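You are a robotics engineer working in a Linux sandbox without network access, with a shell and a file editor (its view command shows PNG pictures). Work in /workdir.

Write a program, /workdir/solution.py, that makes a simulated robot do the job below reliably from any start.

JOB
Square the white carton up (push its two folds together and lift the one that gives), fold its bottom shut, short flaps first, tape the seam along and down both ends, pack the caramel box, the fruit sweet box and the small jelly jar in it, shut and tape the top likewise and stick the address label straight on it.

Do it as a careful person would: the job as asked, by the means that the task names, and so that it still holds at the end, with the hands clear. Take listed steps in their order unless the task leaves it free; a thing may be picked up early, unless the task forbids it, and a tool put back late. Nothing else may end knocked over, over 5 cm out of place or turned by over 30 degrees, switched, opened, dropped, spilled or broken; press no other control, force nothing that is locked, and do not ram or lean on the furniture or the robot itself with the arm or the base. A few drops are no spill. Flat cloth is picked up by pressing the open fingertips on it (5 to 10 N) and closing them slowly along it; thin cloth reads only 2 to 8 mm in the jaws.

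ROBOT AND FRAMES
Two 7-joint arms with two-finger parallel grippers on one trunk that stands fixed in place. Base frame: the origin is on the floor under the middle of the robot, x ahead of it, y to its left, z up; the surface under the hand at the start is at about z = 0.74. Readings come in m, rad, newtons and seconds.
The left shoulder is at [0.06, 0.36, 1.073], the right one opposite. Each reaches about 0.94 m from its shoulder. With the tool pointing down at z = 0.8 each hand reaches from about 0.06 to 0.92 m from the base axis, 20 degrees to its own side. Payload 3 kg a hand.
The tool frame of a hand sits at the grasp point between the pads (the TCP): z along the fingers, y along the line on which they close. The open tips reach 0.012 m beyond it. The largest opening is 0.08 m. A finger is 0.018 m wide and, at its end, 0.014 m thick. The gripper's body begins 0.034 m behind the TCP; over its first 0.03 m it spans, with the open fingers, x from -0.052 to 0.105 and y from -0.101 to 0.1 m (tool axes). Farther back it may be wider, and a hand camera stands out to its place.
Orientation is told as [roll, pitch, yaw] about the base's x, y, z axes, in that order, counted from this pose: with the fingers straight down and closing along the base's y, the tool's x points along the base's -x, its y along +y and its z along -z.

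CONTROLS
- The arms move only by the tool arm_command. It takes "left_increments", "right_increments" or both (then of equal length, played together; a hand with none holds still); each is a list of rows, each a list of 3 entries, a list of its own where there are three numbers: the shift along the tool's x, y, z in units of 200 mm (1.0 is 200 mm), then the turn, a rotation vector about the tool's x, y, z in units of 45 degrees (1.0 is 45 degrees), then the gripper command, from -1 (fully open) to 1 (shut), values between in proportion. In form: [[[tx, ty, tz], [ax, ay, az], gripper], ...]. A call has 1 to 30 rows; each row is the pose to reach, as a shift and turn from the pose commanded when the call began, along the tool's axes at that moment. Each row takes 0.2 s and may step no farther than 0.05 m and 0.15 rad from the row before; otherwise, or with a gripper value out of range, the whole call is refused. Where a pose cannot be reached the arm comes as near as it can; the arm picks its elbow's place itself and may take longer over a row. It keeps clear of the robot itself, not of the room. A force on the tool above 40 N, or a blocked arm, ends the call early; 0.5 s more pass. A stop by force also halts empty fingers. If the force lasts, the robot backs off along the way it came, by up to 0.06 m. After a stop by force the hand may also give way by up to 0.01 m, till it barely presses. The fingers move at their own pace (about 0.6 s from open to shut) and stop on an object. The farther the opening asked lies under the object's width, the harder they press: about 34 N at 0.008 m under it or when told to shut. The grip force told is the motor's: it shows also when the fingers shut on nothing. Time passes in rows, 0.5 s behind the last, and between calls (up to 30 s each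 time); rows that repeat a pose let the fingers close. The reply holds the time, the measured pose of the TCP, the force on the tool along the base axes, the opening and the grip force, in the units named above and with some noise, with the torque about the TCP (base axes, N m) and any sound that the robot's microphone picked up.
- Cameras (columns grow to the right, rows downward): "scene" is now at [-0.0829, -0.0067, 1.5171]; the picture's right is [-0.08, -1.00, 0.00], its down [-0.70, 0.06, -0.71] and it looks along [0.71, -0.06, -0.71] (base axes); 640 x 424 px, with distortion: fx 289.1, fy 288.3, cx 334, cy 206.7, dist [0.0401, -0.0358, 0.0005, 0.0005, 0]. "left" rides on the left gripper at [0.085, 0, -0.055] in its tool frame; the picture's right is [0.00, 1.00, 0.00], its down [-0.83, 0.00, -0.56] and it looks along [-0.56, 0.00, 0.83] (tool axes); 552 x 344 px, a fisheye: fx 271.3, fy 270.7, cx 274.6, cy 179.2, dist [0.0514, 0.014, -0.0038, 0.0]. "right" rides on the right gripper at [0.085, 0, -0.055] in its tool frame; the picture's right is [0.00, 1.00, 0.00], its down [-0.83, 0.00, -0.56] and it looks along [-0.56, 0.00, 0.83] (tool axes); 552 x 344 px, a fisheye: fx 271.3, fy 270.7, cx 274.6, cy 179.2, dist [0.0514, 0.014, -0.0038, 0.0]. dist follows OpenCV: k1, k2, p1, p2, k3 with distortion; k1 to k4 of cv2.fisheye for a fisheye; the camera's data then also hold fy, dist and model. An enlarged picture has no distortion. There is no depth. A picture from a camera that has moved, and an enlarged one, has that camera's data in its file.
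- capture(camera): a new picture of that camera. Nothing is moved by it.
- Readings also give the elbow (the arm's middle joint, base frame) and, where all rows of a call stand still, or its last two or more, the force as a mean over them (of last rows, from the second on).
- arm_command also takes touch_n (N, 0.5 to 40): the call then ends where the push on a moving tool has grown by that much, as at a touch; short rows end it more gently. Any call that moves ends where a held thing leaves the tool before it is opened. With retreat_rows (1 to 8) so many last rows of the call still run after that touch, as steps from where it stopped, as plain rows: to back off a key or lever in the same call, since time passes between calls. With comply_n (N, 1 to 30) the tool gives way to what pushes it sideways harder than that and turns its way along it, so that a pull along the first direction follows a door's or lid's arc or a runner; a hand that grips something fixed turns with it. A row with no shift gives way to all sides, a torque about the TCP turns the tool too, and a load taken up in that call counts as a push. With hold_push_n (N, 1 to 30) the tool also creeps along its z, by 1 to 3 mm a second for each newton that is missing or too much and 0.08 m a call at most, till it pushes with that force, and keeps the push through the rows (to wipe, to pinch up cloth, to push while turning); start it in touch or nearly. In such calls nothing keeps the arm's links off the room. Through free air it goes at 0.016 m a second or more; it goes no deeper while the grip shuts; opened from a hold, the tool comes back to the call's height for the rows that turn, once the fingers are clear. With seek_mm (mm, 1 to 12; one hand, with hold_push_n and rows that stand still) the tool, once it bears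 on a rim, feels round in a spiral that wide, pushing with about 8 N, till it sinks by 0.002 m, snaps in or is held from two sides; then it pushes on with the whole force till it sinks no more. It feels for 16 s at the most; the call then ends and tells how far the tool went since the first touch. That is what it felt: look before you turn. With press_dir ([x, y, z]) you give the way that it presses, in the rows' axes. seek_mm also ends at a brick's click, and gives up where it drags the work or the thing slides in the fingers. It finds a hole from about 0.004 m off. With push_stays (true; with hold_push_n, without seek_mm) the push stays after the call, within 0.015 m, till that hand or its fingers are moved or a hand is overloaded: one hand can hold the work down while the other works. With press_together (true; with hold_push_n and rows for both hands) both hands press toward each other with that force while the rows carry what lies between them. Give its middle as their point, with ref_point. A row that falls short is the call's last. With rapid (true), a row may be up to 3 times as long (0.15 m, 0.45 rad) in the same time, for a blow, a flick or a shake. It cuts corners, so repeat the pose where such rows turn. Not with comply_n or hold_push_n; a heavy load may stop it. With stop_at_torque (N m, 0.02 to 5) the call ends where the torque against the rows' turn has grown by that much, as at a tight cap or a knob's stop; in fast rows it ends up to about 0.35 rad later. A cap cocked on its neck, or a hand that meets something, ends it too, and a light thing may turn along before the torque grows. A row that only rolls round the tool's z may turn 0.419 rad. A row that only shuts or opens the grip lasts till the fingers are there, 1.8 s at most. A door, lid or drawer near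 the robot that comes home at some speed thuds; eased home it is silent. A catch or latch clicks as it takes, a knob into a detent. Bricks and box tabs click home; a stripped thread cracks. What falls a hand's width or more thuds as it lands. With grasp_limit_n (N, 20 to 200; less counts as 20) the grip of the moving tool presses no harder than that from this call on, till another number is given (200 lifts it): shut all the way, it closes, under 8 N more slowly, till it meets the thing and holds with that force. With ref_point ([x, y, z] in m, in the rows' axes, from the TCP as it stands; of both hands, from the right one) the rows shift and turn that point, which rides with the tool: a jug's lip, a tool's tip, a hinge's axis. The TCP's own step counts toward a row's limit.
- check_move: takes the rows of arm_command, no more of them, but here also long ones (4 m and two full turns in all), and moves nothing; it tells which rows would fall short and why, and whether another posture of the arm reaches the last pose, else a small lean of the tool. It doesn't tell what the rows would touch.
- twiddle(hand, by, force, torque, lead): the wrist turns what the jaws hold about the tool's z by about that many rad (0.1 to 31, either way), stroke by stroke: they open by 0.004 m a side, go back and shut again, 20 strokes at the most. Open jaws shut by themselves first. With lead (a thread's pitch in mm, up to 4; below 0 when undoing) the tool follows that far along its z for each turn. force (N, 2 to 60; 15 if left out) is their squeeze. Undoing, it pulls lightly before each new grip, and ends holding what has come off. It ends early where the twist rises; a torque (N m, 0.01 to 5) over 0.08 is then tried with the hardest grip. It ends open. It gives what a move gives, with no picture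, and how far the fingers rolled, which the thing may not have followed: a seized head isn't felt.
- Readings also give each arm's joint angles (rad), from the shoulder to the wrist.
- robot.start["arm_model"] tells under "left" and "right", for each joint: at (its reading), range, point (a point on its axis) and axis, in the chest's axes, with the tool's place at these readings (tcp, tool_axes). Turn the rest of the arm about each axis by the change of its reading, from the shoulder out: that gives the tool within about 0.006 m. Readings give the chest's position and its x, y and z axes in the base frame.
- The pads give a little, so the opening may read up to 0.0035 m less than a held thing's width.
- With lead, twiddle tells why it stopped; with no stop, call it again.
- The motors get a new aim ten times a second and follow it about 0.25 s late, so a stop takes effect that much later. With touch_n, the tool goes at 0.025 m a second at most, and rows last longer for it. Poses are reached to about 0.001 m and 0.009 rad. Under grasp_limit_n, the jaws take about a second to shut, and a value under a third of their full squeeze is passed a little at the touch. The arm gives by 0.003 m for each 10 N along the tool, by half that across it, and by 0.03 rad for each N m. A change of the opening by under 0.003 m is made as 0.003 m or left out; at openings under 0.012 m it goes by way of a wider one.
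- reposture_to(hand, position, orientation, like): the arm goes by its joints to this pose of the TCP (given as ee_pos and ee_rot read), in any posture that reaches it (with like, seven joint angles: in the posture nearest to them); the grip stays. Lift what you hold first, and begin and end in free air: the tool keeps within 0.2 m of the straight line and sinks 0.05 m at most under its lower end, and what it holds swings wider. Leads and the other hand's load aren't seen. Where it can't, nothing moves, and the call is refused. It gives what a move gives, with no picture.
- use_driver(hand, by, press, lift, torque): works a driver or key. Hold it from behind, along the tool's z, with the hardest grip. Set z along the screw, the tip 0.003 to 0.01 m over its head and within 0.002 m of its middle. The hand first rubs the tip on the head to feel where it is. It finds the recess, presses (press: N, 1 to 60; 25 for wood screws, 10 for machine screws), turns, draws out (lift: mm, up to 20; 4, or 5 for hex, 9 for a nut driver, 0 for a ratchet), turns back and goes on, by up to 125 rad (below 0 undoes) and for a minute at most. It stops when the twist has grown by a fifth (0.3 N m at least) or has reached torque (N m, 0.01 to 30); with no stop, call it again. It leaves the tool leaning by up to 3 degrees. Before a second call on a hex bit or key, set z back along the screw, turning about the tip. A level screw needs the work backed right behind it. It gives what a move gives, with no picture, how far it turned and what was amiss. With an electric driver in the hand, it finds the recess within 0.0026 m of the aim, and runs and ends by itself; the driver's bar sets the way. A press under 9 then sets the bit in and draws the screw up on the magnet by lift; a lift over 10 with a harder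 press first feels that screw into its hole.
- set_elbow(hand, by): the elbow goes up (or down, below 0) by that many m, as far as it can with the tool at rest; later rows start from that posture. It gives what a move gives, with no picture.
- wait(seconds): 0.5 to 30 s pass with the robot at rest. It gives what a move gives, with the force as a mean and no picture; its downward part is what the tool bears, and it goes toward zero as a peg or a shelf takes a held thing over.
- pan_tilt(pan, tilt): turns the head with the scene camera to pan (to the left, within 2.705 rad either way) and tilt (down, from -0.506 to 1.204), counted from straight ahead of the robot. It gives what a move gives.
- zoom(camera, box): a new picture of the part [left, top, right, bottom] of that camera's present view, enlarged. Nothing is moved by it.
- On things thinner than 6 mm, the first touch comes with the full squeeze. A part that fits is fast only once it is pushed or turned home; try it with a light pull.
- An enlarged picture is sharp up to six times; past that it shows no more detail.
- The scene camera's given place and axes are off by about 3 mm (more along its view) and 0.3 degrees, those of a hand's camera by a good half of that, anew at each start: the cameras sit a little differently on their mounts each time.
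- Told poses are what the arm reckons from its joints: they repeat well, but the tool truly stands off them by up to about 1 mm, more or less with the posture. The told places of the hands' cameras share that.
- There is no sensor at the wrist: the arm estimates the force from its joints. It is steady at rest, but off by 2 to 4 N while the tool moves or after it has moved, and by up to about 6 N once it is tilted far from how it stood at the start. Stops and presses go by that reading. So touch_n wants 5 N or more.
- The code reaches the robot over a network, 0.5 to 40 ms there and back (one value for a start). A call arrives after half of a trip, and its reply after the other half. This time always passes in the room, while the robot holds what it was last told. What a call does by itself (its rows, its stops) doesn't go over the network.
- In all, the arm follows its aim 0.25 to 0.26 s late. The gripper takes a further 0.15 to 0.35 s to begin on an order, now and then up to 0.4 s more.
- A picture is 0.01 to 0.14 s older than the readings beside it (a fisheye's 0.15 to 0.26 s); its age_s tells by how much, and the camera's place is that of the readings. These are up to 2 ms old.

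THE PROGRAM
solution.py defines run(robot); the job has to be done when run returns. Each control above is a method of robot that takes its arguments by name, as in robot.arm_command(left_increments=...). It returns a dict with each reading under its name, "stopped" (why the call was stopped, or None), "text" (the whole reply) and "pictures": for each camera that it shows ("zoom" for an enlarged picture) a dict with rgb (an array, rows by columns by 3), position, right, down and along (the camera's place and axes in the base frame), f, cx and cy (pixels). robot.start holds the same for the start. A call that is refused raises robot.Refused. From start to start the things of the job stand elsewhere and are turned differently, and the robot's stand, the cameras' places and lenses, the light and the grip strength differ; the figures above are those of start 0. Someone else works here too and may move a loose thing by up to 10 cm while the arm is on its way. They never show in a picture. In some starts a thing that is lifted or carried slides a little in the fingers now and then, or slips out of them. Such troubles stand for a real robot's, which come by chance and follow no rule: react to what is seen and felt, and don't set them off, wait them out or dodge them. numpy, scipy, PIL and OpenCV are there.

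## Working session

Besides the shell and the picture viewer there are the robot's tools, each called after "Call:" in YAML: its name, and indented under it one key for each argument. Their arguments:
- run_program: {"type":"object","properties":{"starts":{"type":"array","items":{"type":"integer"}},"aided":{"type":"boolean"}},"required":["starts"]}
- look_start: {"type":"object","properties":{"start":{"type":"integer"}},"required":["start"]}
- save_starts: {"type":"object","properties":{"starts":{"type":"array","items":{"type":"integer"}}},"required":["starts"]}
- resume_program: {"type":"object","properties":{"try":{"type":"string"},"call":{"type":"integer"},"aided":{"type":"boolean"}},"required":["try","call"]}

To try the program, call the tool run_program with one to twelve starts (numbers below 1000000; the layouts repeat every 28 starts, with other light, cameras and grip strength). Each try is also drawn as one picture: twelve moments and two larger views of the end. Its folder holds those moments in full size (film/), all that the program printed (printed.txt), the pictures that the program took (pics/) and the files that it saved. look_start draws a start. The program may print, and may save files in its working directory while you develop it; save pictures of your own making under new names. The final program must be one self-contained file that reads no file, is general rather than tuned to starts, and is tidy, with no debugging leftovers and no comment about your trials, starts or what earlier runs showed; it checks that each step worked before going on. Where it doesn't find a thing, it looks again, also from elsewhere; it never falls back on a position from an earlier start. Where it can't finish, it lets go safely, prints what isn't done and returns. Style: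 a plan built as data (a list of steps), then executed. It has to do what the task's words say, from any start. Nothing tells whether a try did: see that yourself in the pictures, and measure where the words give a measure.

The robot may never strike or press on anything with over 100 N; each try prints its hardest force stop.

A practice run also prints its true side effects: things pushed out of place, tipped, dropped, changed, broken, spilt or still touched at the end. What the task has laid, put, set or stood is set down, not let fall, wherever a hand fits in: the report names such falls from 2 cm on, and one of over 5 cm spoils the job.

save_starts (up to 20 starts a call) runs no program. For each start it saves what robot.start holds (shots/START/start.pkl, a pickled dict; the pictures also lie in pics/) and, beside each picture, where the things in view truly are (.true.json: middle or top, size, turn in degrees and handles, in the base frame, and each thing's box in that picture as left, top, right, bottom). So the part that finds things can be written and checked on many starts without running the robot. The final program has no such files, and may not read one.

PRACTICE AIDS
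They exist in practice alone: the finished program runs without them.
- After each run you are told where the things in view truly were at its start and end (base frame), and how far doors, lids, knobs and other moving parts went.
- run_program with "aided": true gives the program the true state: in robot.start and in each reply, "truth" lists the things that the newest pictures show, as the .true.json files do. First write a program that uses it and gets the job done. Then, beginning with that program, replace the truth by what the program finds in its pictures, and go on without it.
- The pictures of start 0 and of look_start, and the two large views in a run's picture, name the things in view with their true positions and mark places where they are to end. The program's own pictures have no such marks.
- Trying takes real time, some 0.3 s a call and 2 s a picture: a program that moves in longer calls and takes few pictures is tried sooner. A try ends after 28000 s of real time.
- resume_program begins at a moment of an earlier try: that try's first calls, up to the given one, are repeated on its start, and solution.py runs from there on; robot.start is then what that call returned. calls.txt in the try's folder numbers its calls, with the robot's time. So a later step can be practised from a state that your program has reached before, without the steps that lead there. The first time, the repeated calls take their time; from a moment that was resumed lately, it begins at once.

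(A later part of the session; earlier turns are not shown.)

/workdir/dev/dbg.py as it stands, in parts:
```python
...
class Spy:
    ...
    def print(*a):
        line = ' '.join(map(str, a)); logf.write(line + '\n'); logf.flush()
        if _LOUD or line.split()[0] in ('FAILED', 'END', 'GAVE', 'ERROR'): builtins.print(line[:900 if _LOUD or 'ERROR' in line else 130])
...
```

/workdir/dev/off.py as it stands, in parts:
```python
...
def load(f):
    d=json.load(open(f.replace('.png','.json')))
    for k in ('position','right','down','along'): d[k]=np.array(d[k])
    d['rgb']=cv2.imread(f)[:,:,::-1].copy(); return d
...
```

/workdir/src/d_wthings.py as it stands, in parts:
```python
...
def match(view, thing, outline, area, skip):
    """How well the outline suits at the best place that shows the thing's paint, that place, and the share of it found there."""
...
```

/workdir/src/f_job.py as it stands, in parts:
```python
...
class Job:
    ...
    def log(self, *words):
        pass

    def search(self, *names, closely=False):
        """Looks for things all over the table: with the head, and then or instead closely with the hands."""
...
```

Call:
run_program:
  starts: [1011,1013,1014,152,153,154,155,156,157,158,159,160]
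  aided: true

```text
start 1011: the program ran to its end; ended at 1764 s after 823 calls; force stops 0; side effects: none; picture: runs/110_start1011/film.png
truly, at the start (base frame, m): white carton middle [0.6, 0.179, 0.742], turned -81.0 degrees; caramel box middle [0.472, 0.465, 0.757], turned 175.0 degrees; white carton inside top [0.554, 0.172, 0.828], turned -81.0 degrees; fruit sweet box middle [0.702, 0.372, 0.755], turned -1.0 degrees; small jelly jar middle [0.694, 0.499, 0.769], turned 16.0 degrees; address label middle [0.601, -0.332, 0.815], turned -81.0 degrees; white carton back bottom flap middle [0.532, -0.004, 0.752], turned to 0.0 degrees (shut 90.0, open 0.0); white carton back wall middle [0.627, 0.011, 0.752], turned to 178.0 degrees (shut 90.0, open 0.0); white carton front bottom flap middle [0.505, 0.164, 0.742], turned to 0.0 degrees (shut 90.0, open 0.0); white carton left bottom flap middle [0.503, 0.199, 0.749], turned to 0.0 degrees (shut 90.0, open 0.0); red tape gun middle [0.693, -0.185, 0.769], turned 9.0 degrees; white carton back top flap middle [0.722, 0.027, 0.752], turned to 0.0 degrees (shut 90.0, open 0.0); white carton left wall middle [0.595, 0.214, 0.749], turned to 2.0 degrees (shut 90.0, open 0.0); label feeder middle [0.627, -0.328, 0.777], turned -81.0 degrees
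truly, at the end (base frame, m): white carton middle [0.633, 0.211, 0.795], turned -58.0 degrees; white carton inside top [0.559, 0.165, 0.748], turned -58.0 degrees; address label middle [0.595, 0.184, 0.85], turned -148.0 degrees
truly, parts that move: white carton back bottom flap turns from 90 (shut) to 0 (open) degrees: 0 at the start, -2.8 to 90.6 on the way, 90 at the end; white carton back wall turns from 90 (shut) to 0 (open) degrees: 178 at the start, 45 to 178 on the way, 90.6 at the end; white carton front bottom flap turns from 90 (shut) to 0 (open) degrees: 0 at the start, 0 to 90.6 on the way, 90 at the end; white carton left bottom flap turns from 90 (shut) to 0 (open) degrees: 0 at the start, 0 to 152.3 on the way, 89.7 at the end; white carton back top flap turns from 90 (shut) to 0 (open) degrees: 0 at the start, -0.2 to 90.6 on the way, 90.4 at the end; white carton left wall turns from 90 (shut) to 0 (open) degrees: 2 at the start, 2 to 135 on the way, 89.4 at the end; white carton left top flap turns from 90 (shut) to 0 (open) degrees: 0 at the start, 0 to 154.9 on the way, 94.6 at the end; white carton front top flap turns from 90 (shut) to 0 (open) degrees: 0 at the start, -1.5 to 90.5 on the way, 90.5 at the end
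FAILED 11 #228 the tape gun has slid in the fingers ['check_gun']
FAILED 11 #263 the tape gun has slid in the fingers ['check_gun']
FAILED 11 #309 the tape gun has slid in the fingers ['check_gun']
FAILED 22 #587 the tape gun has slid in the fingers ['check_gun']
FAILED 22 #635 the tape gun has slid in the fingers ['check_gun']
END #820 real 2156

start 1013: the program ran to its end; ended at 1344 s after 629 calls; force stops 0; side effects: none; picture: runs/110_start1013/film.png
truly, at the start (base frame, m): white carton middle [0.616, 0.287, 0.742], turned -60.0 degrees; caramel box middle [0.508, 0.521, 0.757], turned 114.0 degrees; white carton inside top [0.575, 0.264, 0.828], turned -60.0 degrees; fruit sweet box middle [0.628, 0.548, 0.755], turned -104.0 degrees; small jelly jar middle [0.747, 0.625, 0.769], turned 154.0 degrees; address label middle [0.729, -0.224, 0.815], turned -75.0 degrees; white carton back bottom flap middle [0.616, 0.092, 0.752], turned to 0.0 degrees (shut 90.0, open 0.0); white carton back wall middle [0.7, 0.139, 0.752], turned to 178.0 degrees (shut 90.0, open 0.0); white carton front bottom flap middle [0.532, 0.239, 0.742], turned to 0.0 degrees (shut 90.0, open 0.0); white carton left bottom flap middle [0.518, 0.272, 0.749], turned to 0.0 degrees (shut 90.0, open 0.0); white carton left wall middle [0.599, 0.317, 0.749], turned to 2.0 degrees (shut 90.0, open 0.0); red tape gun middle [0.754, -0.044, 0.769], turned 13.0 degrees; white carton back top flap middle [0.784, 0.186, 0.752], turned to 0.0 degrees (shut 90.0, open 0.0); white carton front top flap middle [0.7, 0.334, 0.742], turned to 0.0 degrees (shut 90.0, open 0.0); white carton left top flap middle [0.679, 0.363, 0.749], turned to 0.0 degrees (shut 90.0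, open 0.0); label feeder middle [0.754, -0.217, 0.777], turned -75.0 degrees
truly, at the end (base frame, m): white carton middle [0.683, 0.31, 0.795], turned -57.0 degrees; caramel box middle [0.655, 0.257, 0.763], turned -147.0 degrees; white carton inside top [0.611, 0.262, 0.748], turned -57.0 degrees; address label middle [0.645, 0.279, 0.85], turned -147.0 degrees
truly, parts that move: white carton back bottom flap turns from 90 (shut) to 0 (open) degrees: 0 at the start, -2.7 to 90.5 on the way, 90 at the end; white carton back wall turns from 90 (shut) to 0 (open) degrees: 178 at the start, 45 to 178 on the way, 91.9 at the end; white carton front bottom flap turns from 90 (shut) to 0 (open) degrees: 0 at the start, 0 to 90.5 on the way, 90.1 at the end; white carton left bottom flap turns from 90 (shut) to 0 (open) degrees: 0 at the start, 0 to 156.1 on the way, 89.7 at the end; white carton left wall turns from 90 (shut) to 0 (open) degrees: 2 at the start, 2 to 135 on the way, 88.1 at the end; white carton back top flap turns from 90 (shut) to 0 (open) degrees: 0 at the start, 0 to 90.5 on the way, 90.4 at the end; white carton front top flap turns from 90 (shut) to 0 (open) degrees: 0 at the start, -0.3 to 90.4 on the way, 90.4 at the end; white carton left top flap turns from 90 (shut) to 0 (open) degrees: 0 at the start, 0 to 155 on the way, 94.5 at the end
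END #629 real 1719

start 1014: the program ran to its end; ended at 1131 s after 509 calls; force stops 0; side effects: none; picture: runs/110_start1014/film.png
truly, at the start (base frame, m): white carton middle [0.689, -0.012, 0.742], turned -74.0 degrees; caramel box middle [0.607, 0.225, 0.757], turned 29.0 degrees; white carton inside top [0.643, -0.025, 0.828], turned -74.0 degrees; fruit sweet box middle [0.712, 0.355, 0.755], turned 55.0 degrees; small jelly jar middle [0.826, 0.174, 0.769], turned 67.0 degrees; address label middle [0.566, -0.535, 0.815], turned -100.0 degrees; white carton back bottom flap middle [0.642, -0.201, 0.752], turned to 0.0 degrees (shut 90.0, open 0.0); red tape gun middle [0.714, -0.362, 0.769], turned 0.0 degrees; white carton back wall middle [0.735, -0.175, 0.752], turned to 178.0 degrees (shut 90.0, open 0.0); white carton front bottom flap middle [0.596, -0.038, 0.742], turned to 0.0 degrees (shut 90.0, open 0.0); white carton back top flap middle [0.827, -0.149, 0.752], turned to -0.0 degrees (shut 90.0, open 0.0); white carton left bottom flap middle [0.59, -0.003, 0.749], turned to 0.0 degrees (shut 90.0, open 0.0); white carton left wall middle [0.679, 0.022, 0.749], turned to 2.0 degrees (shut 90.0, open 0.0); label feeder middle [0.591, -0.54, 0.777], turned -100.0 degrees; white carton left top flap middle [0.768, 0.047, 0.749], turned to 0.0 degrees (shut 90.0, open 0.0)
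truly, at the end (base frame, m): white carton middle [0.668, 0.095, 0.795], turned -59.0 degrees; white carton inside top [0.593, 0.051, 0.748], turned -59.0 degrees; address label middle [0.632, 0.064, 0.85], turned -150.0 degrees
truly, parts that move: white carton back bottom flap turns from 90 (shut) to 0 (open) degrees: 0 at the start, -2.7 to 90.7 on the way, 90 at the end; white carton back wall turns from 90 (shut) to 0 (open) degrees: 178 at the start, 45 to 178 on the way, 90.3 at the end; white carton front bottom flap turns from 90 (shut) to 0 (open) degrees: 0 at the start, 0 to 90.7 on the way, 90 at the end; white carton back top flap turns from 90 (shut) to 0 (open) degrees: -0 at the start, -0.1 to 90.5 on the way, 90.4 at the end; white carton left bottom flap turns from 90 (shut) to 0 (open) degrees: 0 at the start, 0 to 159.7 on the way, 89.7 at the end; white carton left wall turns from 90 (shut) to 0 (open) degrees: 2 at the start, 2 to 135 on the way, 89.7 at the end; white carton left top flap turns from 90 (shut) to 0 (open) degrees: 0 at the start, 0 to 140.3 on the way, 91.3 at the end; white carton front top flap turns from 90 (shut) to 0 (open) degrees: 0 at the start, -0.2 to 90.4 on the way, 90.4 at the end
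END #509 real 1470

start 152: the program ran to its end; ended at 1398 s after 673 calls; force stops 0; side effects: none; picture: runs/110_start152/film.png
truly, at the start (base frame, m): white carton middle [0.652, 0.291, 0.742], turned -78.0 degrees; caramel box middle [0.473, 0.517, 0.757], turned 18.0 degrees; white carton inside top [0.606, 0.281, 0.828], turned -78.0 degrees; fruit sweet box middle [0.606, 0.634, 0.755], turned -84.0 degrees; small jelly jar middle [0.766, 0.535, 0.769], turned -62.0 degrees; address label middle [0.68, -0.219, 0.815], turned -78.0 degrees; white carton left bottom flap middle [0.554, 0.306, 0.749], turned to 0.0 degrees (shut 90.0, open 0.0); white carton back bottom flap middle [0.594, 0.105, 0.752], turned to 0.0 degrees (shut 90.0, open 0.0); white carton front bottom flap middle [0.558, 0.271, 0.742], turned to 0.0 degrees (shut 90.0, open 0.0); white carton left wall middle [0.645, 0.326, 0.749], turned to 2.0 degrees (shut 90.0, open 0.0); white carton left top flap middle [0.735, 0.345, 0.749], turned to 0.0 degrees (shut 90.0, open 0.0); white carton back wall middle [0.688, 0.125, 0.752], turned to 178.0 degrees (shut 90.0, open 0.0)
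truly, at the end (base frame, m): white carton middle [0.664, 0.305, 0.795], turned -56.0 degrees; white carton inside top [0.592, 0.257, 0.748], turned -56.0 degrees; address label middle [0.63, 0.27, 0.85], turned -148.0 degrees; white carton left top flap middle [0.55, 0.321, 0.841], turned to 94.6 degrees (shut 90.0, open 0.0)
truly, parts that move: white carton left bottom flap turns from 90 (shut) to 0 (open) degrees: 0 at the start, 0 to 159.6 on the way, 89.7 at the end; white carton back bottom flap turns from 90 (shut) to 0 (open) degrees: 0 at the start, -2.7 to 90.4 on the way, 90 at the end; white carton front bottom flap turns from 90 (shut) to 0 (open) degrees: 0 at the start, 0 to 90.6 on the way, 90.1 at the end; white carton left wall turns from 90 (shut) to 0 (open) degrees: 2 at the start, 2 to 135 on the way, 88.6 at the end; white carton left top flap turns from 90 (shut) to 0 (open) degrees: 0 at the start, 0 to 155.3 on the way, 94.6 at the end; white carton back wall turns from 90 (shut) to 0 (open) degrees: 178 at the start, 45 to 178 on the way, 91.4 at the end; white carton front top flap turns from 90 (shut) to 0 (open) degrees: 0 at the start, 0 to 90.5 on the way, 90.4 at the end; white carton back top flap turns from 90 (shut) to 0 (open) degrees: 0 at the start, 0 to 90.5 on the way, 90.4 at the end
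END #673 real 1766

start 153: the program ran to its end; ended at 1155 s after 536 calls; force stops 0; side effects: none; picture: runs/110_start153/film.png
truly, at the start (base frame, m): caramel box middle [0.851, 0.273, 0.757], turned -22.0 degrees; white carton inside top [0.648, 0.073, 0.828], turned -89.0 degrees; fruit sweet box middle [0.661, 0.276, 0.755], turned -18.0 degrees; small jelly jar middle [0.881, 0.178, 0.769], turned 83.0 degrees; address label middle [0.622, -0.432, 0.815], turned -89.0 degrees; white carton back bottom flap middle [0.601, -0.097, 0.752], turned to 0.0 degrees (shut 90.0, open 0.0); white carton back wall middle [0.697, -0.096, 0.752], turned to 178.0 degrees (shut 90.0, open 0.0); white carton back top flap middle [0.793, -0.095, 0.752], turned to 0.0 degrees (shut 90.0, open 0.0); red tape gun middle [0.733, -0.3, 0.769], turned 1.0 degrees; white carton front bottom flap middle [0.599, 0.073, 0.742], turned to 0.0 degrees (shut 90.0, open 0.0); white carton left bottom flap middle [0.602, 0.108, 0.749], turned to 0.0 degrees (shut 90.0, open 0.0); white carton left wall middle [0.694, 0.109, 0.749], turned to 2.0 degrees (shut 90.0, open 0.0); white carton front top flap middle [0.791, 0.075, 0.742], turned to 0.0 degrees (shut 90.0, open 0.0); label feeder middle [0.648, -0.432, 0.777], turned -89.0 degrees; white carton left top flap middle [0.787, 0.11, 0.749], turned to 0.0 degrees (shut 90.0, open 0.0)
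truly, at the end (base frame, m): white carton middle [0.696, 0.15, 0.795], turned -58.0 degrees; caramel box middle [0.668, 0.102, 0.763], turned 34.0 degrees; white carton inside top [0.623, 0.103, 0.748], turned -58.0 degrees; small jelly jar middle [0.588, 0.062, 0.774], turned -3.0 degrees; address label middle [0.655, 0.123, 0.85], turned -148.0 degrees
truly, parts that move: white carton back bottom flap turns from 90 (shut) to 0 (open) degrees: 0 at the start, -2.8 to 90.5 on the way, 90 at the end; white carton back wall turns from 90 (shut) to 0 (open) degrees: 178 at the start, 45 to 178 on the way, 90.7 at the end; white carton back top flap turns from 90 (shut) to 0 (open) degrees: 0 at the start, -0.2 to 90.6 on the way, 90.5 at the end; white carton front bottom flap turns from 90 (shut) to 0 (open) degrees: 0 at the start, 0 to 90.6 on the way, 90 at the end; white carton left bottom flap turns from 90 (shut) to 0 (open) degrees: 0 at the start, 0 to 158.1 on the way, 89.7 at the end; white carton left wall turns from 90 (shut) to 0 (open) degrees: 2 at the start, 2 to 135 on the way, 89.3 at the end; white carton front top flap turns from 90 (shut) to 0 (open) degrees: 0 at the start, -0.2 to 90.6 on the way, 90.5 at the end; white carton left top flap turns from 90 (shut) to 0 (open) degrees: 0 at the start, 0 to 157.3 on the way, 96.2 at the end
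END #535 real 1554

start 154: the program ran to its end; ended at 1180 s after 539 calls; force stops 0; side effects: none; picture: runs/110_start154/film.png
truly, at the start (base frame, m): white carton middle [0.634, 0.044, 0.742], turned -96.0 degrees; caramel box middle [0.557, 0.226, 0.757], turned 168.0 degrees; white carton inside top [0.587, 0.049, 0.828], turned -96.0 degrees; fruit sweet box middle [0.656, 0.379, 0.755], turned -126.0 degrees; small jelly jar middle [0.831, 0.191, 0.769], turned -71.0 degrees; address label middle [0.503, -0.45, 0.815], turned -96.0 degrees; white carton back bottom flap middle [0.521, -0.115, 0.752], turned to 0.0 degrees (shut 90.0, open 0.0); white carton back wall middle [0.617, -0.125, 0.752], turned to 178.0 degrees (shut 90.0, open 0.0); red tape gun middle [0.629, -0.332, 0.769], turned -6.0 degrees; white carton back top flap middle [0.713, -0.135, 0.752], turned to 0.0 degrees (shut 90.0, open 0.0); label feeder middle [0.529, -0.453, 0.777], turned -96.0 degrees; white carton front bottom flap middle [0.538, 0.054, 0.742], turned to 0.0 degrees (shut 90.0, open 0.0); white carton left bottom flap middle [0.546, 0.088, 0.749], turned to 0.0 degrees (shut 90.0, open 0.0); white carton left wall middle [0.638, 0.079, 0.749], turned to 2.0 degrees (shut 90.0, open 0.0); white carton front top flap middle [0.73, 0.034, 0.742], turned to 0.0 degrees (shut 90.0, open 0.0); white carton left top flap middle [0.73, 0.069, 0.749], turned to 0.0 degrees (shut 90.0, open 0.0)
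truly, at the end (base frame, m): white carton middle [0.635, 0.086, 0.795], turned -55.0 degrees; caramel box middle [0.608, 0.035, 0.763], turned -145.0 degrees; white carton inside top [0.564, 0.036, 0.748], turned -55.0 degrees; small jelly jar middle [0.532, -0.005, 0.774], turned 173.0 degrees; address label middle [0.597, 0.051, 0.85], turned -147.0 degrees; label feeder middle [0.529, -0.453, 0.777], turned -96.0 degrees
truly, parts that move: white carton back bottom flap turns from 90 (shut) to 0 (open) degrees: 0 at the start, -2.9 to 90.6 on the way, 90 at the end; white carton back wall turns from 90 (shut) to 0 (open) degrees: 178 at the start, 45 to 178 on the way, 90.6 at the end; white carton back top flap turns from 90 (shut) to 0 (open) degrees: 0 at the start, 0 to 90.6 on the way, 90.5 at the end; white carton front bottom flap turns from 90 (shut) to 0 (open) degrees: 0 at the start, 0 to 90.7 on the way, 90 at the end; white carton left bottom flap turns from 90 (shut) to 0 (open) degrees: 0 at the start, 0 to 159.3 on the way, 89.7 at the end; white carton left wall turns from 90 (shut) to 0 (open) degrees: 2 at the start, 2 to 135 on the way, 89.4 at the end; white carton front top flap turns from 90 (shut) to 0 (open) degrees: 0 at the start, 0 to 90.5 on the way, 90.5 at the end; white carton left top flap turns from 90 (shut) to 0 (open) degrees: 0 at the start, 0 to 154.9 on the way, 94.6 at the end
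END #539 real 1549

start 155: the program ran to its end; ended at 1368 s after 624 calls; force stops 1, the hardest at 40 N; side effects: none; picture: runs/110_start155/film.png
truly, at the start (base frame, m): white carton middle [0.72, -0.116, 0.742], turned -99.0 degrees; caramel box middle [0.902, 0.175, 0.757], turned 127.0 degrees; white carton inside top [0.674, -0.109, 0.828], turned -99.0 degrees; fruit sweet box middle [0.751, 0.065, 0.755], turned -163.0 degrees; small jelly jar middle [0.765, 0.22, 0.769], turned -47.0 degrees; address label middle [0.565, -0.603, 0.815], turned -99.0 degrees; white carton back bottom flap middle [0.599, -0.269, 0.752], turned to 0.0 degrees (shut 90.0, open 0.0); white carton right bottom flap middle [0.598, -0.304, 0.745], turned to -0.0 degrees (shut 90.0, open 0.0); white carton left bottom flap middle [0.634, -0.067, 0.749], turned to 0.0 degrees (shut 90.0, open 0.0); white carton back wall middle [0.695, -0.284, 0.752], turned to 178.0 degrees (shut 90.0, open 0.0); white carton left wall middle [0.726, -0.081, 0.749], turned to 2.0 degrees (shut 90.0, open 0.0); white carton front bottom flap middle [0.625, -0.101, 0.742], turned to 0.0 degrees (shut 90.0, open 0.0); white carton left top flap middle [0.817, -0.095, 0.749], turned to 0.0 degrees (shut 90.0, open 0.0)
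truly, at the end (base frame, m): white carton middle [0.738, 0.063, 0.795], turned -60.0 degrees; address label middle [0.7, 0.041, 0.85], turned 30.0 degrees
truly, parts that move: white carton back bottom flap turns from 90 (shut) to 0 (open) degrees: 0 at the start, -2.7 to 90.5 on the way, 90 at the end; white carton right bottom flap turns from 90 (shut) to 0 (open) degrees: -0 at the start, -0 to 154 on the way, 89.7 at the end; white carton left bottom flap turns from 90 (shut) to 0 (open) degrees: 0 at the start, 0 to 155.8 on the way, 89.9 at the end; white carton back wall turns from 90 (shut) to 0 (open) degrees: 178 at the start, 45 to 178 on the way, 90.6 at the end; white carton left wall turns from 90 (shut) to 0 (open) degrees: 2 at the start, 2 to 135 on the way, 89.4 at the end; white carton front bottom flap turns from 90 (shut) to 0 (open) degrees: 0 at the start, 0 to 90.6 on the way, 90 at the end; white carton left top flap turns from 90 (shut) to 0 (open) degrees: 0 at the start, 0 to 156.4 on the way, 95.6 at the end; white carton front top flap turns from 90 (shut) to 0 (open) degrees: 0 at the start, 0 to 90.6 on the way, 90.5 at the end
FAILED 11 #194 the right arm was stopped on its way ['poise_gun', '<genexpr>', 'travel']
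END #624 real 1772

start 156: the program ran to its end; ended at 1100 s after 515 calls; force stops 0; side effects: none; picture: runs/110_start156/film.png
truly, at the start (base frame, m): white carton middle [0.674, -0.095, 0.742], turned -90.0 degrees; caramel box middle [0.665, 0.131, 0.757], turned -117.0 degrees; white carton inside top [0.627, -0.095, 0.828], turned -90.0 degrees; fruit sweet box middle [0.738, 0.254, 0.755], turned 140.0 degrees; small jelly jar middle [0.866, 0.185, 0.769], turned -28.0 degrees; address label middle [0.528, -0.629, 0.815], turned -109.0 degrees; white carton back bottom flap middle [0.577, -0.265, 0.752], turned to 0.0 degrees (shut 90.0, open 0.0); white carton back wall middle [0.674, -0.265, 0.752], turned to 178.0 degrees (shut 90.0, open 0.0); white carton front bottom flap middle [0.577, -0.095, 0.742], turned to 0.0 degrees (shut 90.0, open 0.0); white carton left bottom flap middle [0.581, -0.06, 0.749], turned to 0.0 degrees (shut 90.0, open 0.0); white carton left wall middle [0.674, -0.06, 0.749], turned to 2.0 degrees (shut 90.0, open 0.0); white carton back top flap middle [0.77, -0.265, 0.752], turned to 0.0 degrees (shut 90.0, open 0.0); red tape gun middle [0.663, -0.453, 0.769], turned -21.0 degrees; white carton front top flap middle [0.77, -0.095, 0.742], turned to 0.0 degrees (shut 90.0, open 0.0)
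truly, at the end (base frame, m): white carton middle [0.662, 0.083, 0.795], turned -60.0 degrees; caramel box middle [0.633, 0.031, 0.763], turned 30.0 degrees; address label middle [0.627, 0.052, 0.85], turned -150.0 degrees
truly, parts that move: white carton back bottom flap turns from 90 (shut) to 0 (open) degrees: 0 at the start, -2.7 to 90.5 on the way, 90.1 at the end; white carton back wall turns from 90 (shut) to 0 (open) degrees: 178 at the start, 45 to 178 on the way, 91.6 at the end; white carton front bottom flap turns from 90 (shut) to 0 (open) degrees: 0 at the start, 0 to 90.4 on the way, 90.1 at the end; white carton left bottom flap turns from 90 (shut) to 0 (open) degrees: 0 at the start, 0 to 150.3 on the way, 89.9 at the end; white carton left wall turns from 90 (shut) to 0 (open) degrees: 2 at the start, 2 to 135 on the way, 88.4 at the end; white carton back top flap turns from 90 (shut) to 0 (open) degrees: 0 at the start, -0.1 to 90.5 on the way, 90.4 at the end; white carton front top flap turns from 90 (shut) to 0 (open) degrees: 0 at the start, -0.3 to 90.4 on the way, 90.4 at the end; white carton left top flap turns from 90 (shut) to 0 (open) degrees: 0 at the start, 0 to 154.1 on the way, 94.1 at the end
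END #515 real 1430

start 157: the program ran to its end; ended at 1325 s after 615 calls; force stops 0; side effects: none; picture: runs/110_start157/film.png
truly, at the start (base frame, m): caramel box middle [0.67, 0.121, 0.757], turned 141.0 degrees; white carton inside top [0.64, -0.127, 0.828], turned -103.0 degrees; fruit sweet box middle [0.848, 0.104, 0.755], turned -26.0 degrees; small jelly jar middle [0.922, 0.194, 0.769], turned -104.0 degrees; address label middle [0.652, -0.645, 0.815], turned -93.0 degrees; white carton back bottom flap middle [0.554, -0.282, 0.752], turned to 0.0 degrees (shut 90.0, open 0.0); white carton right bottom flap middle [0.551, -0.317, 0.745], turned to -0.0 degrees (shut 90.0, open 0.0); white carton back wall middle [0.648, -0.303, 0.752], turned to 178.0 degrees (shut 90.0, open 0.0); white carton left bottom flap middle [0.603, -0.083, 0.749], turned to 0.0 degrees (shut 90.0, open 0.0); white carton front bottom flap middle [0.592, -0.116, 0.742], turned to 0.0 degrees (shut 90.0, open 0.0); white carton left wall middle [0.693, -0.103, 0.749], turned to 2.0 degrees (shut 90.0, open 0.0); white carton back top flap middle [0.742, -0.324, 0.752], turned to 0.0 degrees (shut 90.0, open 0.0)
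truly, at the end (base frame, m): white carton middle [0.76, 0.123, 0.795], turned -55.0 degrees; address label middle [0.724, 0.095, 0.85], turned -146.0 degrees
truly, parts that move: white carton back bottom flap turns from 90 (shut) to 0 (open) degrees: 0 at the start, -2.7 to 90.4 on the way, 90 at the end; white carton right bottom flap turns from 90 (shut) to 0 (open) degrees: -0 at the start, -0 to 154.7 on the way, 89.7 at the end; white carton back wall turns from 90 (shut) to 0 (open) degrees: 178 at the start, 45 to 178 on the way, 92.2 at the end; white carton left bottom flap turns from 90 (shut) to 0 (open) degrees: 0 at the start, 0 to 159.3 on the way, 89.9 at the end; white carton front bottom flap turns from 90 (shut) to 0 (open) degrees: 0 at the start, 0 to 90.5 on the way, 90.2 at the end; white carton left wall turns from 90 (shut) to 0 (open) degrees: 2 at the start, 2 to 135 on the way, 87.8 at the end; white carton back top flap turns from 90 (shut) to 0 (open) degrees: 0 at the start, -0.1 to 90.4 on the way, 90.3 at the end; white carton left top flap turns from 90 (shut) to 0 (open) degrees: 0 at the start, 0 to 159.6 on the way, 97.5 at the end
FAILED 16 #303 the left arm finds no way there ['take', 'reach_for', 'approach']
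END #615 real 1726

start 158: the program ran to its end; ended at 1362 s after 637 calls; force stops 1, the hardest at 40 N; side effects: none; picture: runs/110_start158/film.png
truly, at the start (base frame, m): caramel box middle [0.697, 0.353, 0.757], turned -118.0 degrees; white carton inside top [0.689, 0.139, 0.828], turned -96.0 degrees; fruit sweet box middle [0.896, 0.425, 0.755], turned 118.0 degrees; small jelly jar middle [0.893, 0.278, 0.769], turned -84.0 degrees; address label middle [0.577, -0.408, 0.815], turned -92.0 degrees; white carton right bottom flap middle [0.623, -0.06, 0.745], turned to -0.0 degrees (shut 90.0, open 0.0); white carton back bottom flap middle [0.622, -0.025, 0.752], turned to 0.0 degrees (shut 90.0, open 0.0); red tape gun middle [0.728, -0.261, 0.769], turned -11.0 degrees; white carton back wall middle [0.718, -0.035, 0.752], turned to 178.0 degrees (shut 90.0, open 0.0); label feeder middle [0.603, -0.409, 0.777], turned -92.0 degrees; white carton left bottom flap middle [0.648, 0.179, 0.749], turned to 0.0 degrees (shut 90.0, open 0.0); white carton front bottom flap middle [0.64, 0.144, 0.742], turned to 0.0 degrees (shut 90.0, open 0.0); white carton back top flap middle [0.814, -0.045, 0.752], turned to 0.0 degrees (shut 90.0, open 0.0); white carton left wall middle [0.74, 0.169, 0.749], turned to 2.0 degrees (shut 90.0, open 0.0); white carton left top flap middle [0.832, 0.159, 0.749], turned to 0.0 degrees (shut 90.0, open 0.0)
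truly, at the end (base frame, m): white carton middle [0.759, 0.145, 0.795], turned -58.0 degrees; white carton inside top [0.685, 0.1, 0.748], turned -58.0 degrees; small jelly jar middle [0.651, 0.054, 0.774], turned 157.0 degrees; address label middle [0.721, 0.115, 0.85], turned -149.0 degrees
truly, parts that move: white carton right bottom flap turns from 90 (shut) to 0 (open) degrees: -0 at the start, -0 to 154.2 on the way, 89.7 at the end; white carton back bottom flap turns from 90 (shut) to 0 (open) degrees: 0 at the start, -2.9 to 90.4 on the way, 90 at the end; white carton back wall turns from 90 (shut) to 0 (open) degrees: 178 at the start, 45 to 178 on the way, 92.3 at the end; white carton left bottom flap turns from 90 (shut) to 0 (open) degrees: 0 at the start, 0 to 157.3 on the way, 89.7 at the end; white carton front bottom flap turns from 90 (shut) to 0 (open) degrees: 0 at the start, -0.6 to 90.4 on the way, 90 at the end; white carton back top flap turns from 90 (shut) to 0 (open) degrees: 0 at the start, 0 to 90.4 on the way, 90.3 at the end; white carton left wall turns from 90 (shut) to 0 (open) degrees: 2 at the start, 2 to 135 on the way, 87.7 at the end; white carton left top flap turns from 90 (shut) to 0 (open) degrees: 0 at the start, 0 to 156.3 on the way, 95.3 at the end
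END #637 real 1804

start 159: the program ran to its end; ended at 1215 s after 550 calls; force stops 0; side effects: none; picture: runs/110_start159/film.png
truly, at the start (base frame, m): white carton middle [0.699, 0.107, 0.742], turned -84.0 degrees; caramel box middle [0.591, 0.308, 0.757], turned -56.0 degrees; white carton inside top [0.652, 0.102, 0.828], turned -84.0 degrees; fruit sweet box middle [0.707, 0.446, 0.755], turned 113.0 degrees; small jelly jar middle [0.84, 0.342, 0.769], turned -7.0 degrees; address label middle [0.674, -0.404, 0.815], turned -84.0 degrees; white carton back bottom flap middle [0.622, -0.072, 0.752], turned to 0.0 degrees (shut 90.0, open 0.0); white carton back wall middle [0.718, -0.062, 0.752], turned to 178.0 degrees (shut 90.0, open 0.0); white carton front bottom flap middle [0.603, 0.096, 0.742], turned to 0.0 degrees (shut 90.0, open 0.0); white carton left bottom flap middle [0.604, 0.132, 0.749], turned to 0.0 degrees (shut 90.0, open 0.0); white carton left wall middle [0.695, 0.142, 0.749], turned to 2.0 degrees (shut 90.0, open 0.0); red tape gun middle [0.773, -0.262, 0.769], turned 6.0 degrees; white carton left top flap middle [0.787, 0.152, 0.749], turned to 0.0 degrees (shut 90.0, open 0.0); white carton back top flap middle [0.813, -0.052, 0.752], turned to 0.0 degrees (shut 90.0, open 0.0)
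truly, at the end (base frame, m): white carton middle [0.691, 0.168, 0.795], turned -53.0 degrees; white carton inside top [0.622, 0.115, 0.748], turned -53.0 degrees; address label middle [0.657, 0.137, 0.85], turned -143.0 degrees
truly, parts that move: white carton back bottom flap turns from 90 (shut) to 0 (open) degrees: 0 at the start, -2.8 to 90.5 on the way, 90 at the end; white carton back wall turns from 90 (shut) to 0 (open) degrees: 178 at the start, 45 to 178 on the way, 90.9 at the end; white carton front bottom flap turns from 90 (shut) to 0 (open) degrees: 0 at the start, 0 to 90.5 on the way, 90 at the end; white carton left bottom flap turns from 90 (shut) to 0 (open) degrees: 0 at the start, 0 to 156.4 on the way, 89.7 at the end; white carton left wall turns from 90 (shut) to 0 (open) degrees: 2 at the start, 2 to 135 on the way, 89.1 at the end; white carton left top flap turns from 90 (shut) to 0 (open) degrees: 0 at the start, 0 to 152.7 on the way, 93.6 at the end; white carton back top flap turns from 90 (shut) to 0 (open) degrees: 0 at the start, 0 to 90.6 on the way, 90.5 at the end; white carton front top flap turns from 90 (shut) to 0 (open) degrees: 0 at the start, -0.2 to 90.5 on the way, 90.4 at the end
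END #550 real 1596

start 160: the program ran to its end; ended at 1406 s after 685 calls; force stops 0; side effects: none; picture: runs/110_start160/film.png
truly, at the start (base frame, m): white carton middle [0.556, -0.059, 0.742], turned -78.0 degrees; caramel box middle [0.693, 0.192, 0.757], turned 68.0 degrees; white carton inside top [0.51, -0.068, 0.828], turned -78.0 degrees; fruit sweet box middle [0.559, 0.241, 0.755], turned 117.0 degrees; small jelly jar middle [0.862, 0.005, 0.769], turned 155.0 degrees; address label middle [0.476, -0.594, 0.815], turned -94.0 degrees; white carton back bottom flap middle [0.496, -0.244, 0.752], turned to 0.0 degrees (shut 90.0, open 0.0); white carton left wall middle [0.549, -0.024, 0.749], turned to 2.0 degrees (shut 90.0, open 0.0); white carton left top flap middle [0.64, -0.006, 0.749], turned to 0.0 degrees (shut 90.0, open 0.0); white carton left bottom flap middle [0.459, -0.043, 0.749], turned to 0.0 degrees (shut 90.0, open 0.0); white carton back wall middle [0.59, -0.225, 0.752], turned to 178.0 degrees (shut 90.0, open 0.0); white carton front top flap middle [0.651, -0.039, 0.742], turned to 0.0 degrees (shut 90.0, open 0.0); white carton front bottom flap middle [0.462, -0.078, 0.742], turned to 0.0 degrees (shut 90.0, open 0.0); white carton back top flap middle [0.685, -0.206, 0.752], turned to 0.0 degrees (shut 90.0, open 0.0)
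truly, at the end (base frame, m): white carton middle [0.673, 0.07, 0.795], turned -60.0 degrees; white carton inside top [0.598, 0.027, 0.748], turned -60.0 degrees; address label middle [0.639, 0.052, 0.85], turned 29.0 degrees; label feeder middle [0.502, -0.596, 0.777], turned -94.0 degrees
truly, parts that move: white carton back bottom flap turns from 90 (shut) to 0 (open) degrees: 0 at the start, -2.7 to 90.5 on the way, 90 at the end; white carton left wall turns from 90 (shut) to 0 (open) degrees: 2 at the start, 2 to 135 on the way, 89.3 at the end; white carton left top flap turns from 90 (shut) to 0 (open) degrees: 0 at the start, 0 to 155.4 on the way, 95 at the end; white carton left bottom flap turns from 90 (shut) to 0 (open) degrees: 0 at the start, 0 to 167.1 on the way, 89.7 at the end; white carton back wall turns from 90 (shut) to 0 (open) degrees: 178 at the start, 45 to 178 on the way, 90.7 at the end; white carton front top flap turns from 90 (shut) to 0 (open) degrees: 0 at the start, 0 to 90.5 on the way, 90.5 at the end; white carton front bottom flap turns from 90 (shut) to 0 (open) degrees: 0 at the start, 0 to 90.6 on the way, 90 at the end; white carton back top flap turns from 90 (shut) to 0 (open) degrees: 0 at the start, -0.1 to 90.5 on the way, 90.4 at the end
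FAILED 2 #31 the left arm finds no way there ['shift_goods', 'take', 'reach_for']
FAILED 2 #43 the left arm finds no way there ['shift_goods', 'take', 'reach_for']
FAILED 9 #249 the carton has moved ['close_in', 'confirm']
FAILED 14 #374 the carton has moved ['close_in', 'confirm']
FAILED 14 #398 the carton has moved ['close_in', 'confirm']
END #684 real 1656
```

```bash
cd /workdir; sed -n '/^def check_gun/,/^def put_gun/p' src/g_steps.py; grep -n "in hand\|gun sits\|held\|check_gun\|SLIP" runs/110_start1011/log.txt | cut -c1-170 | head -20
```

```text
def check_gun(job):
    """Sees by its reel how far the gun has slid in the fingers, and sets it down if that is too far to work with."""
    rig = job.rig
    job.check_hold('right')
    view, gun = rig.view('right'), rig.pose('right') @ GUN_GRIP.inverse()
    (slid, _, lifted), share = max((fit([view], lambda *by: Outline(GUN_REEL).moved(gun + gun.R @ by), X * guess, vec(0.01, 0.003, 0.01))
                                    for guess in steps(-0.008, 0.04, 0.008)), key=itemgetter(1))
    job.log('in hand', slid, lifted, share)
    job.hold('right', 'tape gun', GUN_GRIP - X * (slid if share > 0.6 else 0.05))
    if share < 0.6 or slid > 0.012 or abs(lifted) > 0.005 + 0.002 * job.tries:
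        lay_gun(job, job.layout.parking, 0.12)
        raise Failed('the tape gun has slid in the fingers')


def poise_gun(job, weak):
    """Takes the gun to where the tape begins; gives the tilts at the walls that suit so weak a grip, as far as the arms have room."""
    rig, carton = job.rig, job.carton
    rig.park('left')
    shut = rig.imagine([], rig.load['right'], carton=carton.changed(long=90).blocks())
    holds = [path[1:] for path in steady_paths(carton)]
    options = [(tilts, shut.pairs({'left': holds, 'right': [sum(tape_legs(carton, GUN_GRIP, *tilts), [])]}, ['carton']))
               for tilts in product(np.arange(110, 111 + 14 * weak, 7), steps(26 - 14 * weak, 34, 8))]
    weights = vec(-0.15 if job.tries % 2 else -0.05, 0.15)
    _, tilts, pairs = cheapest((pairs[0].cost + weights @ tilts, tilts, pairs) for tilts, pairs in options if pairs)
    if not pairs or not any(rig.travel('right', way) for way in {pair.right.cost: pair.right for pair in pairs}.values()):
        raise Failed('the arms find no way to tape the carton')
    job.log('poised', np.round(tilts), round(pairs[0].cost, 1))
    return tilts


def tape_seam(job):
    rig = job.rig
    job.sight(['left'])
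    carton, u, weak = job.carton, job.carton.u, ramp(rig.reading['right_grasp_force'], 34, 22)
    tilts = poise_gun(job, weak)
    rig.approach('left', [straddle_path(carton)], ['carton'])
    job.confirm([rig.view('left'), rig.view('scene')])
    check_gun(job)
    legs = tape_legs(carton, job.held['right'][1], *tilts, 0.002 + 0.007 * weak + 0.002 * job.tries)
    hold_down(job, straddle_path(carton))
    job.note_carton(long=90)
    job.log('held', job.gunlog())
    if rig.move('right', *legs[0], step=0.005, touch_n=12) and rig.progress('right', legs[0]) < 2:
        raise Failed('the tape gun meets something beside the carton')
    aimed, along = bear(job, rig.pose('right'), legs[1][0], -u, carton.at(LONG + CARD, 0, 0))
    shift = -u * along
    aimed = roll(job, aimed, legs[1], shift)
    aimed, down = bear(job, aimed, legs[2][0] + shift, -Z, carton.at(0, 0, 0))
    shift = shift - Z * down
    roll(job, aimed, legs[2], shift)
    change_hold(job, sum(legs[3:], []))
    aimed = roll(job, rig.pose('right'), legs[3], shift)
    aimed, along = bear(job, aimed, legs[4][0] + shift, u, carton.at(-LONG - CARD, 0, 0) + shift)
    roll(job, aimed, legs[4], shift + u * along)
    rig.move('right', *legs[5], step=0.004)
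    job.rise('left', 0.05)


def put_gun(job):
30:  !SLIP #83 red tape gun [ 37. -17.  20.] [ 38. -16.  17.] 5.0 0
68:#220 in hand 0.0006 -0.0094 1.0 F [1. 1. 1.] [-1. 5. -8.] bb=43 fb=44 lb=93 rb=97 th=89.8 c=[0.574 0.052 0.879] yaw=-56.8 tilt=0.0
69:FAILED 11 #228 the tape gun has slid in the fingers ['check_gun']
78:#255 in hand 0.0002 -0.0087 1.0 F [-0. 1. -1.] [-1. 4. -8.] bb=43 fb=44 lb=93 rb=97 th=89.8 c=[0.574 0.052 0.879] yaw=-56.8 tilt=0.0
79:FAILED 11 #263 the tape gun has slid in the fingers ['check_gun']
90:#301 in hand 0.001 -0.0103 1.0 F [ 0. 2. -1.] [-0. 4. -8.] bb=42 fb=44 lb=93 rb=97 th=89.4 c=[0.579 0.044 0.879] yaw=-56.8 tilt=0.1
91:FAILED 11 #309 the tape gun has slid in the fingers ['check_gun']
100:#337 in hand 0.0004 -0.0087 1.0 F [ 1. -0. -0.] [-1. 5. -8.] bb=42 fb=44 lb=93 rb=97 th=89.4 c=[0.579 0.044 0.879] yaw=-56.8 tilt=0.1
101:#339 held rol [187. -1. 20.] w=22.1 G=26 M=0.07 off [ 2. -1. -2.] F [ 0. -0. 21.] [-0. 4. -8.] lb=93 rb=97 th=89.4 c=[0.579 0.043 0.879] yaw=-56.7 tilt=0.1
155:  !SLIP #472 fruit sweet box [10. -1. 12.] [11. -3. 18.] -148.0 4
181:#576 in hand 0.0001 -0.0081 1.0 F [-1. 1. 1.] [-0. 3. -8.] bt=44 ft=42 lt=95 rt=95 th=89.4 c=[0.593 0.05 0.795] yaw=-58.5 tilt=0.0
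183:FAILED 22 #587 the tape gun has slid in the fingers ['check_gun']
194:#624 in hand 0.0003 -0.0081 1.0 F [-1. 0. 1.] [-0. 3. -8.] bt=44 ft=42 lt=95 rt=95 th=89.4 c=[0.578 0.042 0.795] yaw=-57.1 tilt=0.0
196:FAILED 22 #635 the tape gun has slid in the fingers ['check_gun']
205:#663 in hand -0.0 -0.0063 1.0 F [-0. 1. 0.] [ 1. 3. -7.] bt=44 ft=42 lt=95 rt=95 th=89.4 c=[0.578 0.042 0.795] yaw=-57.1 tilt=0.0
206:#665 held rol [186. -1. 20.] w=22.1 G=27 M=0.08 off [ 1. -0. 0.] F [-1. 2. 21.] [ 1. 4. -7.] lt=95 rt=95 th=89.4 c=[0.578 0.042 0.795] yaw=-57.1 tilt=0.0
```

```bash
cd /workdir && for r in 155 158; do grep -n -B4 -A2 "STOP.*\(40\|force\)" runs/110_start$r/log.txt | cut -c1-190; echo; done
```

```text
216-== 29 slide the parcel aside #609 t=1340 real 1752
217-== 30 fetch the tape gun #609 t=1340 real 1752
218-== 31 slide the tape gun back #609 t=1340 real 1752
219-  find tape gun [ 0.728 -0.434 -8.54 ] 0.58 0.91 ERR -2,1/0.5
220:  STOP #616 stopped in row 17 (right hand): the force on the tool passed its limit at 40 N (the readings are from after the stop); the commanded pose is now the measured on
221-  !MOVED #618 red tape gun [ 0.731 -0.435  0.769] [0.713, -0.495, 0.769] -10.0 0
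222-  find tape gun [ 0.71  -0.494 -9.827] 0.57 0.91 ERR -2,1/0.2

26-  !MOVED #59 white carton [0.736 0.134 0.742] [0.738, 0.17, 0.742] -98.0 0
27-  find flat carton [  0.735   0.17  -97.492] 0.71 0.98 ERR -2,0/0.1
28-  find flat carton [  0.736   0.176 -97.393] 0.71 0.95 ERR -2,1/0.0
29-  find tape gun [  0.726  -0.263 -10.099] 0.60 0.92 ERR -2,-2/0.9
30:  STOP #81 stopped in row 3 (right hand): the force on the tool passed its limit at 40 N (the readings are from after the stop); the commanded pose is now the measured one
31-  find tape gun [  0.727  -0.263 -10.239] 0.47 0.93 ERR -2,-2/0.8
32-  find tape gun [ 0.727 -0.263 -9.979] 0.63 0.89 ERR -2,-2/1.0
```

```bash
cd /workdir && python3 - <<'E'
import glob,re,numpy as np
rows=[]
for f in sorted(glob.glob('runs/09[4-9]*/log.txt')+glob.glob('runs/1*/log.txt')):
    L=open(f).read().split('\n')
    for i,l in enumerate(L):
        m=re.match(r'#(\d+) in hand (\S+) (\S+) (\S+) F',l)
        if m:
            nxt=[x for x in L[i+1:i+4] if ' held ' in x or 'FAILED' in x][:1]
            off=re.search(r'off \[(.*?)\]',nxt[0]) if nxt else None
            rows.append((f.split('/')[1],int(m[1]),float(m[2]),float(m[3]),float(m[4]),[float(x) for x in off[1].split()] if off else None))
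ok=[r for r in rows if r[5]]
a=np.array([(r[2]*1e3,r[3]*1e3,*r[5]) for r in ok]); print(len(rows),len(ok)); print('pct',np.percentile(a,[0,5,25,50,75,95,100],axis=0).round(1)); print(np.corrcoef(a.T).round(2)[:2])
for r in rows:
    if not r[5] or abs(r[3])>0.0045 or abs(r[5][2])>3 or abs(r[5][1])>3: print(r)
E
grep -n "^GUN_REEL\|^GUN_GRIP\|^GUN_HUB" src/*.py; grep -h "SLIP.*red tape" runs/09[4-9]*/log.txt runs/1*/log.txt | awk '{$1="";$2="";$3="";$4="";$5="";print}' | python3 -c "
import sys,re,numpy as np,collections
c=collections.Counter()
for l in sys.stdin:
    a,b=[np.array(x.split(),float) for x in re.findall(r'\[(.*?)\]',l)]
    if np.abs(a).max()<60 and np.abs(b).max()<70 and np.abs(b-a).max()>4: c[tuple(((b-a)/3).round().astype(int)*3)]+=1
print([(tuple(map(int,k)),v) for k,v in c.most_common(30)])"
```

```text
104 97
pct [[-1.6 -8.7 -4.  -2.  -3. ]
 [-0.9 -4.6 -3.  -1.  -2. ]
 [-0.5 -1.5 -2.  -1.  -1. ]
 [-0.2 -0.6 -1.  -1.   0. ]
 [ 0.2  0.7  0.   0.   0. ]
 [ 0.6  2.1  1.   0.   1. ]
 [ 1.   3.7  2.   1.   1. ]]
[[ 1.   -0.22  0.34 -0.05 -0.15]
 [-0.22  1.   -0.27 -0.08  0.35]]
('098_start104', 174, 0.0003, -0.005, 1.0, [1.0, 0.0, -2.0])
('098_start115', 228, -0.0011, -0.0047, 1.0, [-3.0, -0.0, -0.0])
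('098_start115', 462, -0.0004, -0.0046, 1.0, [-1.0, -1.0, -0.0])
('100_start101', 435, -0.0, -0.0012, 1.0, None)
('105_start128', 517, 0.0008, -0.0071, 1.0, None)
('105_start128', 582, 0.0002, -0.0051, 1.0, [0.0, -1.0, -1.0])
('110_start1011', 220, 0.0006, -0.0094, 1.0, None)
('110_start1011', 255, 0.0002, -0.0087, 1.0, None)
('110_start1011', 301, 0.001, -0.0103, 1.0, None)
('110_start1011', 337, 0.0004, -0.0087, 1.0, [2.0, -1.0, -2.0])
('110_start1011', 576, 0.0001, -0.0081, 1.0, None)
('110_start1011', 624, 0.0003, -0.0081, 1.0, None)
('110_start1011', 663, -0.0, -0.0063, 1.0, [1.0, -0.0, 0.0])
src/d_wthings.py:24:GUN_REEL = edges(circle(0.038, 0.054, 0.037, 0.008), red_edge)
src/e_paths.py:4:GUN_GRIP = Pose((-0.041, -0.018, 0.029), axes(vec(sin(25), 0, -cos(25)), X), 0.045)
[]
```

```bash
cd /workdir && sed -i 's/abs(lifted) > 0.005 + 0.002 \* job.tries/abs(lifted) > 0.007 + 0.004 * job.tries/' src/g_steps.py && cat > dev/tr.py <<'E'
import pickle,sys,numpy as np
np.set_printoptions(suppress=True,linewidth=200)
t=pickle.load(open('/workdir/runs/%s/trace.pkl'%sys.argv[1],'rb')); h=sys.argv[2]
for k in range(int(sys.argv[3]),int(sys.argv[4])+1):
    if k in t: r=t[k]; print(k,'%.1f'%r['time'],np.round(r[h+'_ee_pos'],3),np.degrees(r[h+'_ee_rot']).round(),'F',np.round(r[h+'_ft_force']),'w%.3f'%r[h+'_grip_width'],np.round(r[h+'_joint angles'],2))
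E
python3 dev/tr.py 110_start155 right 612 618; python3 dev/tr.py 110_start158 right 76 84; grep -h "STOP.*passed its limit" -B30 runs/09[4-9]*/log.txt runs/10[0-5]*/log.txt | grep "^== \|passed its" | grep -B1 "passed its" | cut -c1-75 | grep -v "^--"; grep -B1 -A1 "FAILED 11" runs/110_start155/log.txt | cut -c1-150 | head -3;  grep "#19[0-4]" runs/110_start155/log.txt | cut -c1-150 | head -5
```

```text
612 1346.8 [ 0.768 -0.432  0.966] [ 0.  0. -9.] F [-1.  0.  0.] w0.080 [-0.    0.61 -0.12  1.47  0.08  1.07  0.01]
613 1347.9 [ 0.768 -0.432  0.966] [ 0.  0. -9.] F [-1. -1.  0.] w0.060 [-0.    0.61 -0.13  1.47  0.08  1.07  0.01]
615 1350.4 [ 0.765 -0.432  0.824] [ 0. -0. -8.] F [-1. -1. -2.] w0.060 [-0.02  0.8  -0.1   1.53  0.1   0.81 -0.01]
616 1354.1 [ 0.765 -0.432  0.806] [ 0. -0. -8.] F [-1. -2. -1.] w0.060 [-0.02  0.84 -0.1   1.52  0.1   0.79 -0.01]
617 1355.4 [ 0.766 -0.432  0.806] [ 0. -0. -8.] F [-3. -2. 10.] w0.060 [-0.02  0.84 -0.1   1.51  0.1   0.79 -0.01]
618 1358.3 [ 0.748 -0.493  0.806] [ 0. -0. -9.] F [ 1. -1. 11.] w0.059 [-0.1   0.81 -0.11  1.56  0.11  0.77 -0.09]
76 176.8 [ 0.763 -0.253  0.966] [ 0. -0. 35.] F [ 2. -2.  0.] w0.060 [ 0.11  0.6   0.05  1.47 -0.03  1.06 -0.44]
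78 179.2 [ 0.764 -0.261  0.824] [ 0. -0. 35.] F [ 2. -1. -1.] w0.060 [ 0.1   0.81  0.04  1.51 -0.04  0.82 -0.44]
79 182.9 [ 0.764 -0.262  0.806] [ 0.  0. 35.] F [2. 0. 1.] w0.060 [ 0.1   0.84  0.04  1.5  -0.05  0.8  -0.45]
80 184.2 [ 0.764 -0.262  0.806] [-0.  0. 35.] F [-2. -1. 10.] w0.060 [ 0.1   0.84  0.04  1.5  -0.05  0.8  -0.45]
81 185.2 [ 0.765 -0.261  0.806] [-0.  0. 35.] F [ 1.  0. -0.] w0.060 [ 0.1   0.84  0.04  1.49 -0.05  0.81 -0.44]
82 187.5 [ 0.764 -0.212  0.966] [-0.  0. 35.] F [ 2. -1. -1.] w0.060 [ 0.16  0.64  0.06  1.42 -0.05  1.09 -0.37]
83 188.4 [ 0.763 -0.212  0.966] [-0.  0. 35.] F [ 1. -1. -1.] w0.060 [ 0.16  0.63  0.06  1.42 -0.05  1.09 -0.37]
== 10 take the tape gun #184 t=413 real 750
  STOP #190 stopped in row 1 (right hand): the force on the tool passed its
== 5 open the carton #63 t=145 real 326
  STOP #80 stopped in row 3 (left hand): the force on the tool passed its l
== 5 open the carton #70 t=162 real 429
  STOP #90 stopped in row 4 (right hand): the force on the tool passed its 
== 25 take the label #514 t=1110 real 1738
  STOP #525 stopped in row 1 (right hand): the force on the tool passed its
== 25 take the label #502 t=1121 real 1869
  STOP #514 stopped in row 1 (right hand): the force on the tool passed its
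  reposture off by 0.74
FAILED 11 #194 the right arm was stopped on its way ['poise_gun', '<genexpr>', 'travel']
  joints [[-0.257, -0.909, -0.239, 2.609, -0.192, 1.431, -0.38], [-0.991, 1.129, 1.417, 1.77, -0.977, 0.524, -0.33]]
  !SLIP #194 red tape gun [ 36. -17.  16.] [224. -49. 206.] -151.0 178
  STOP #194 stopped (right hand): the held thing left the tool; the commanded pose is now the measured one
  SOUND #194 thud
FAILED 11 #194 the right arm was stopped on its way ['poise_gun', '<genexpr>', 'travel']
```

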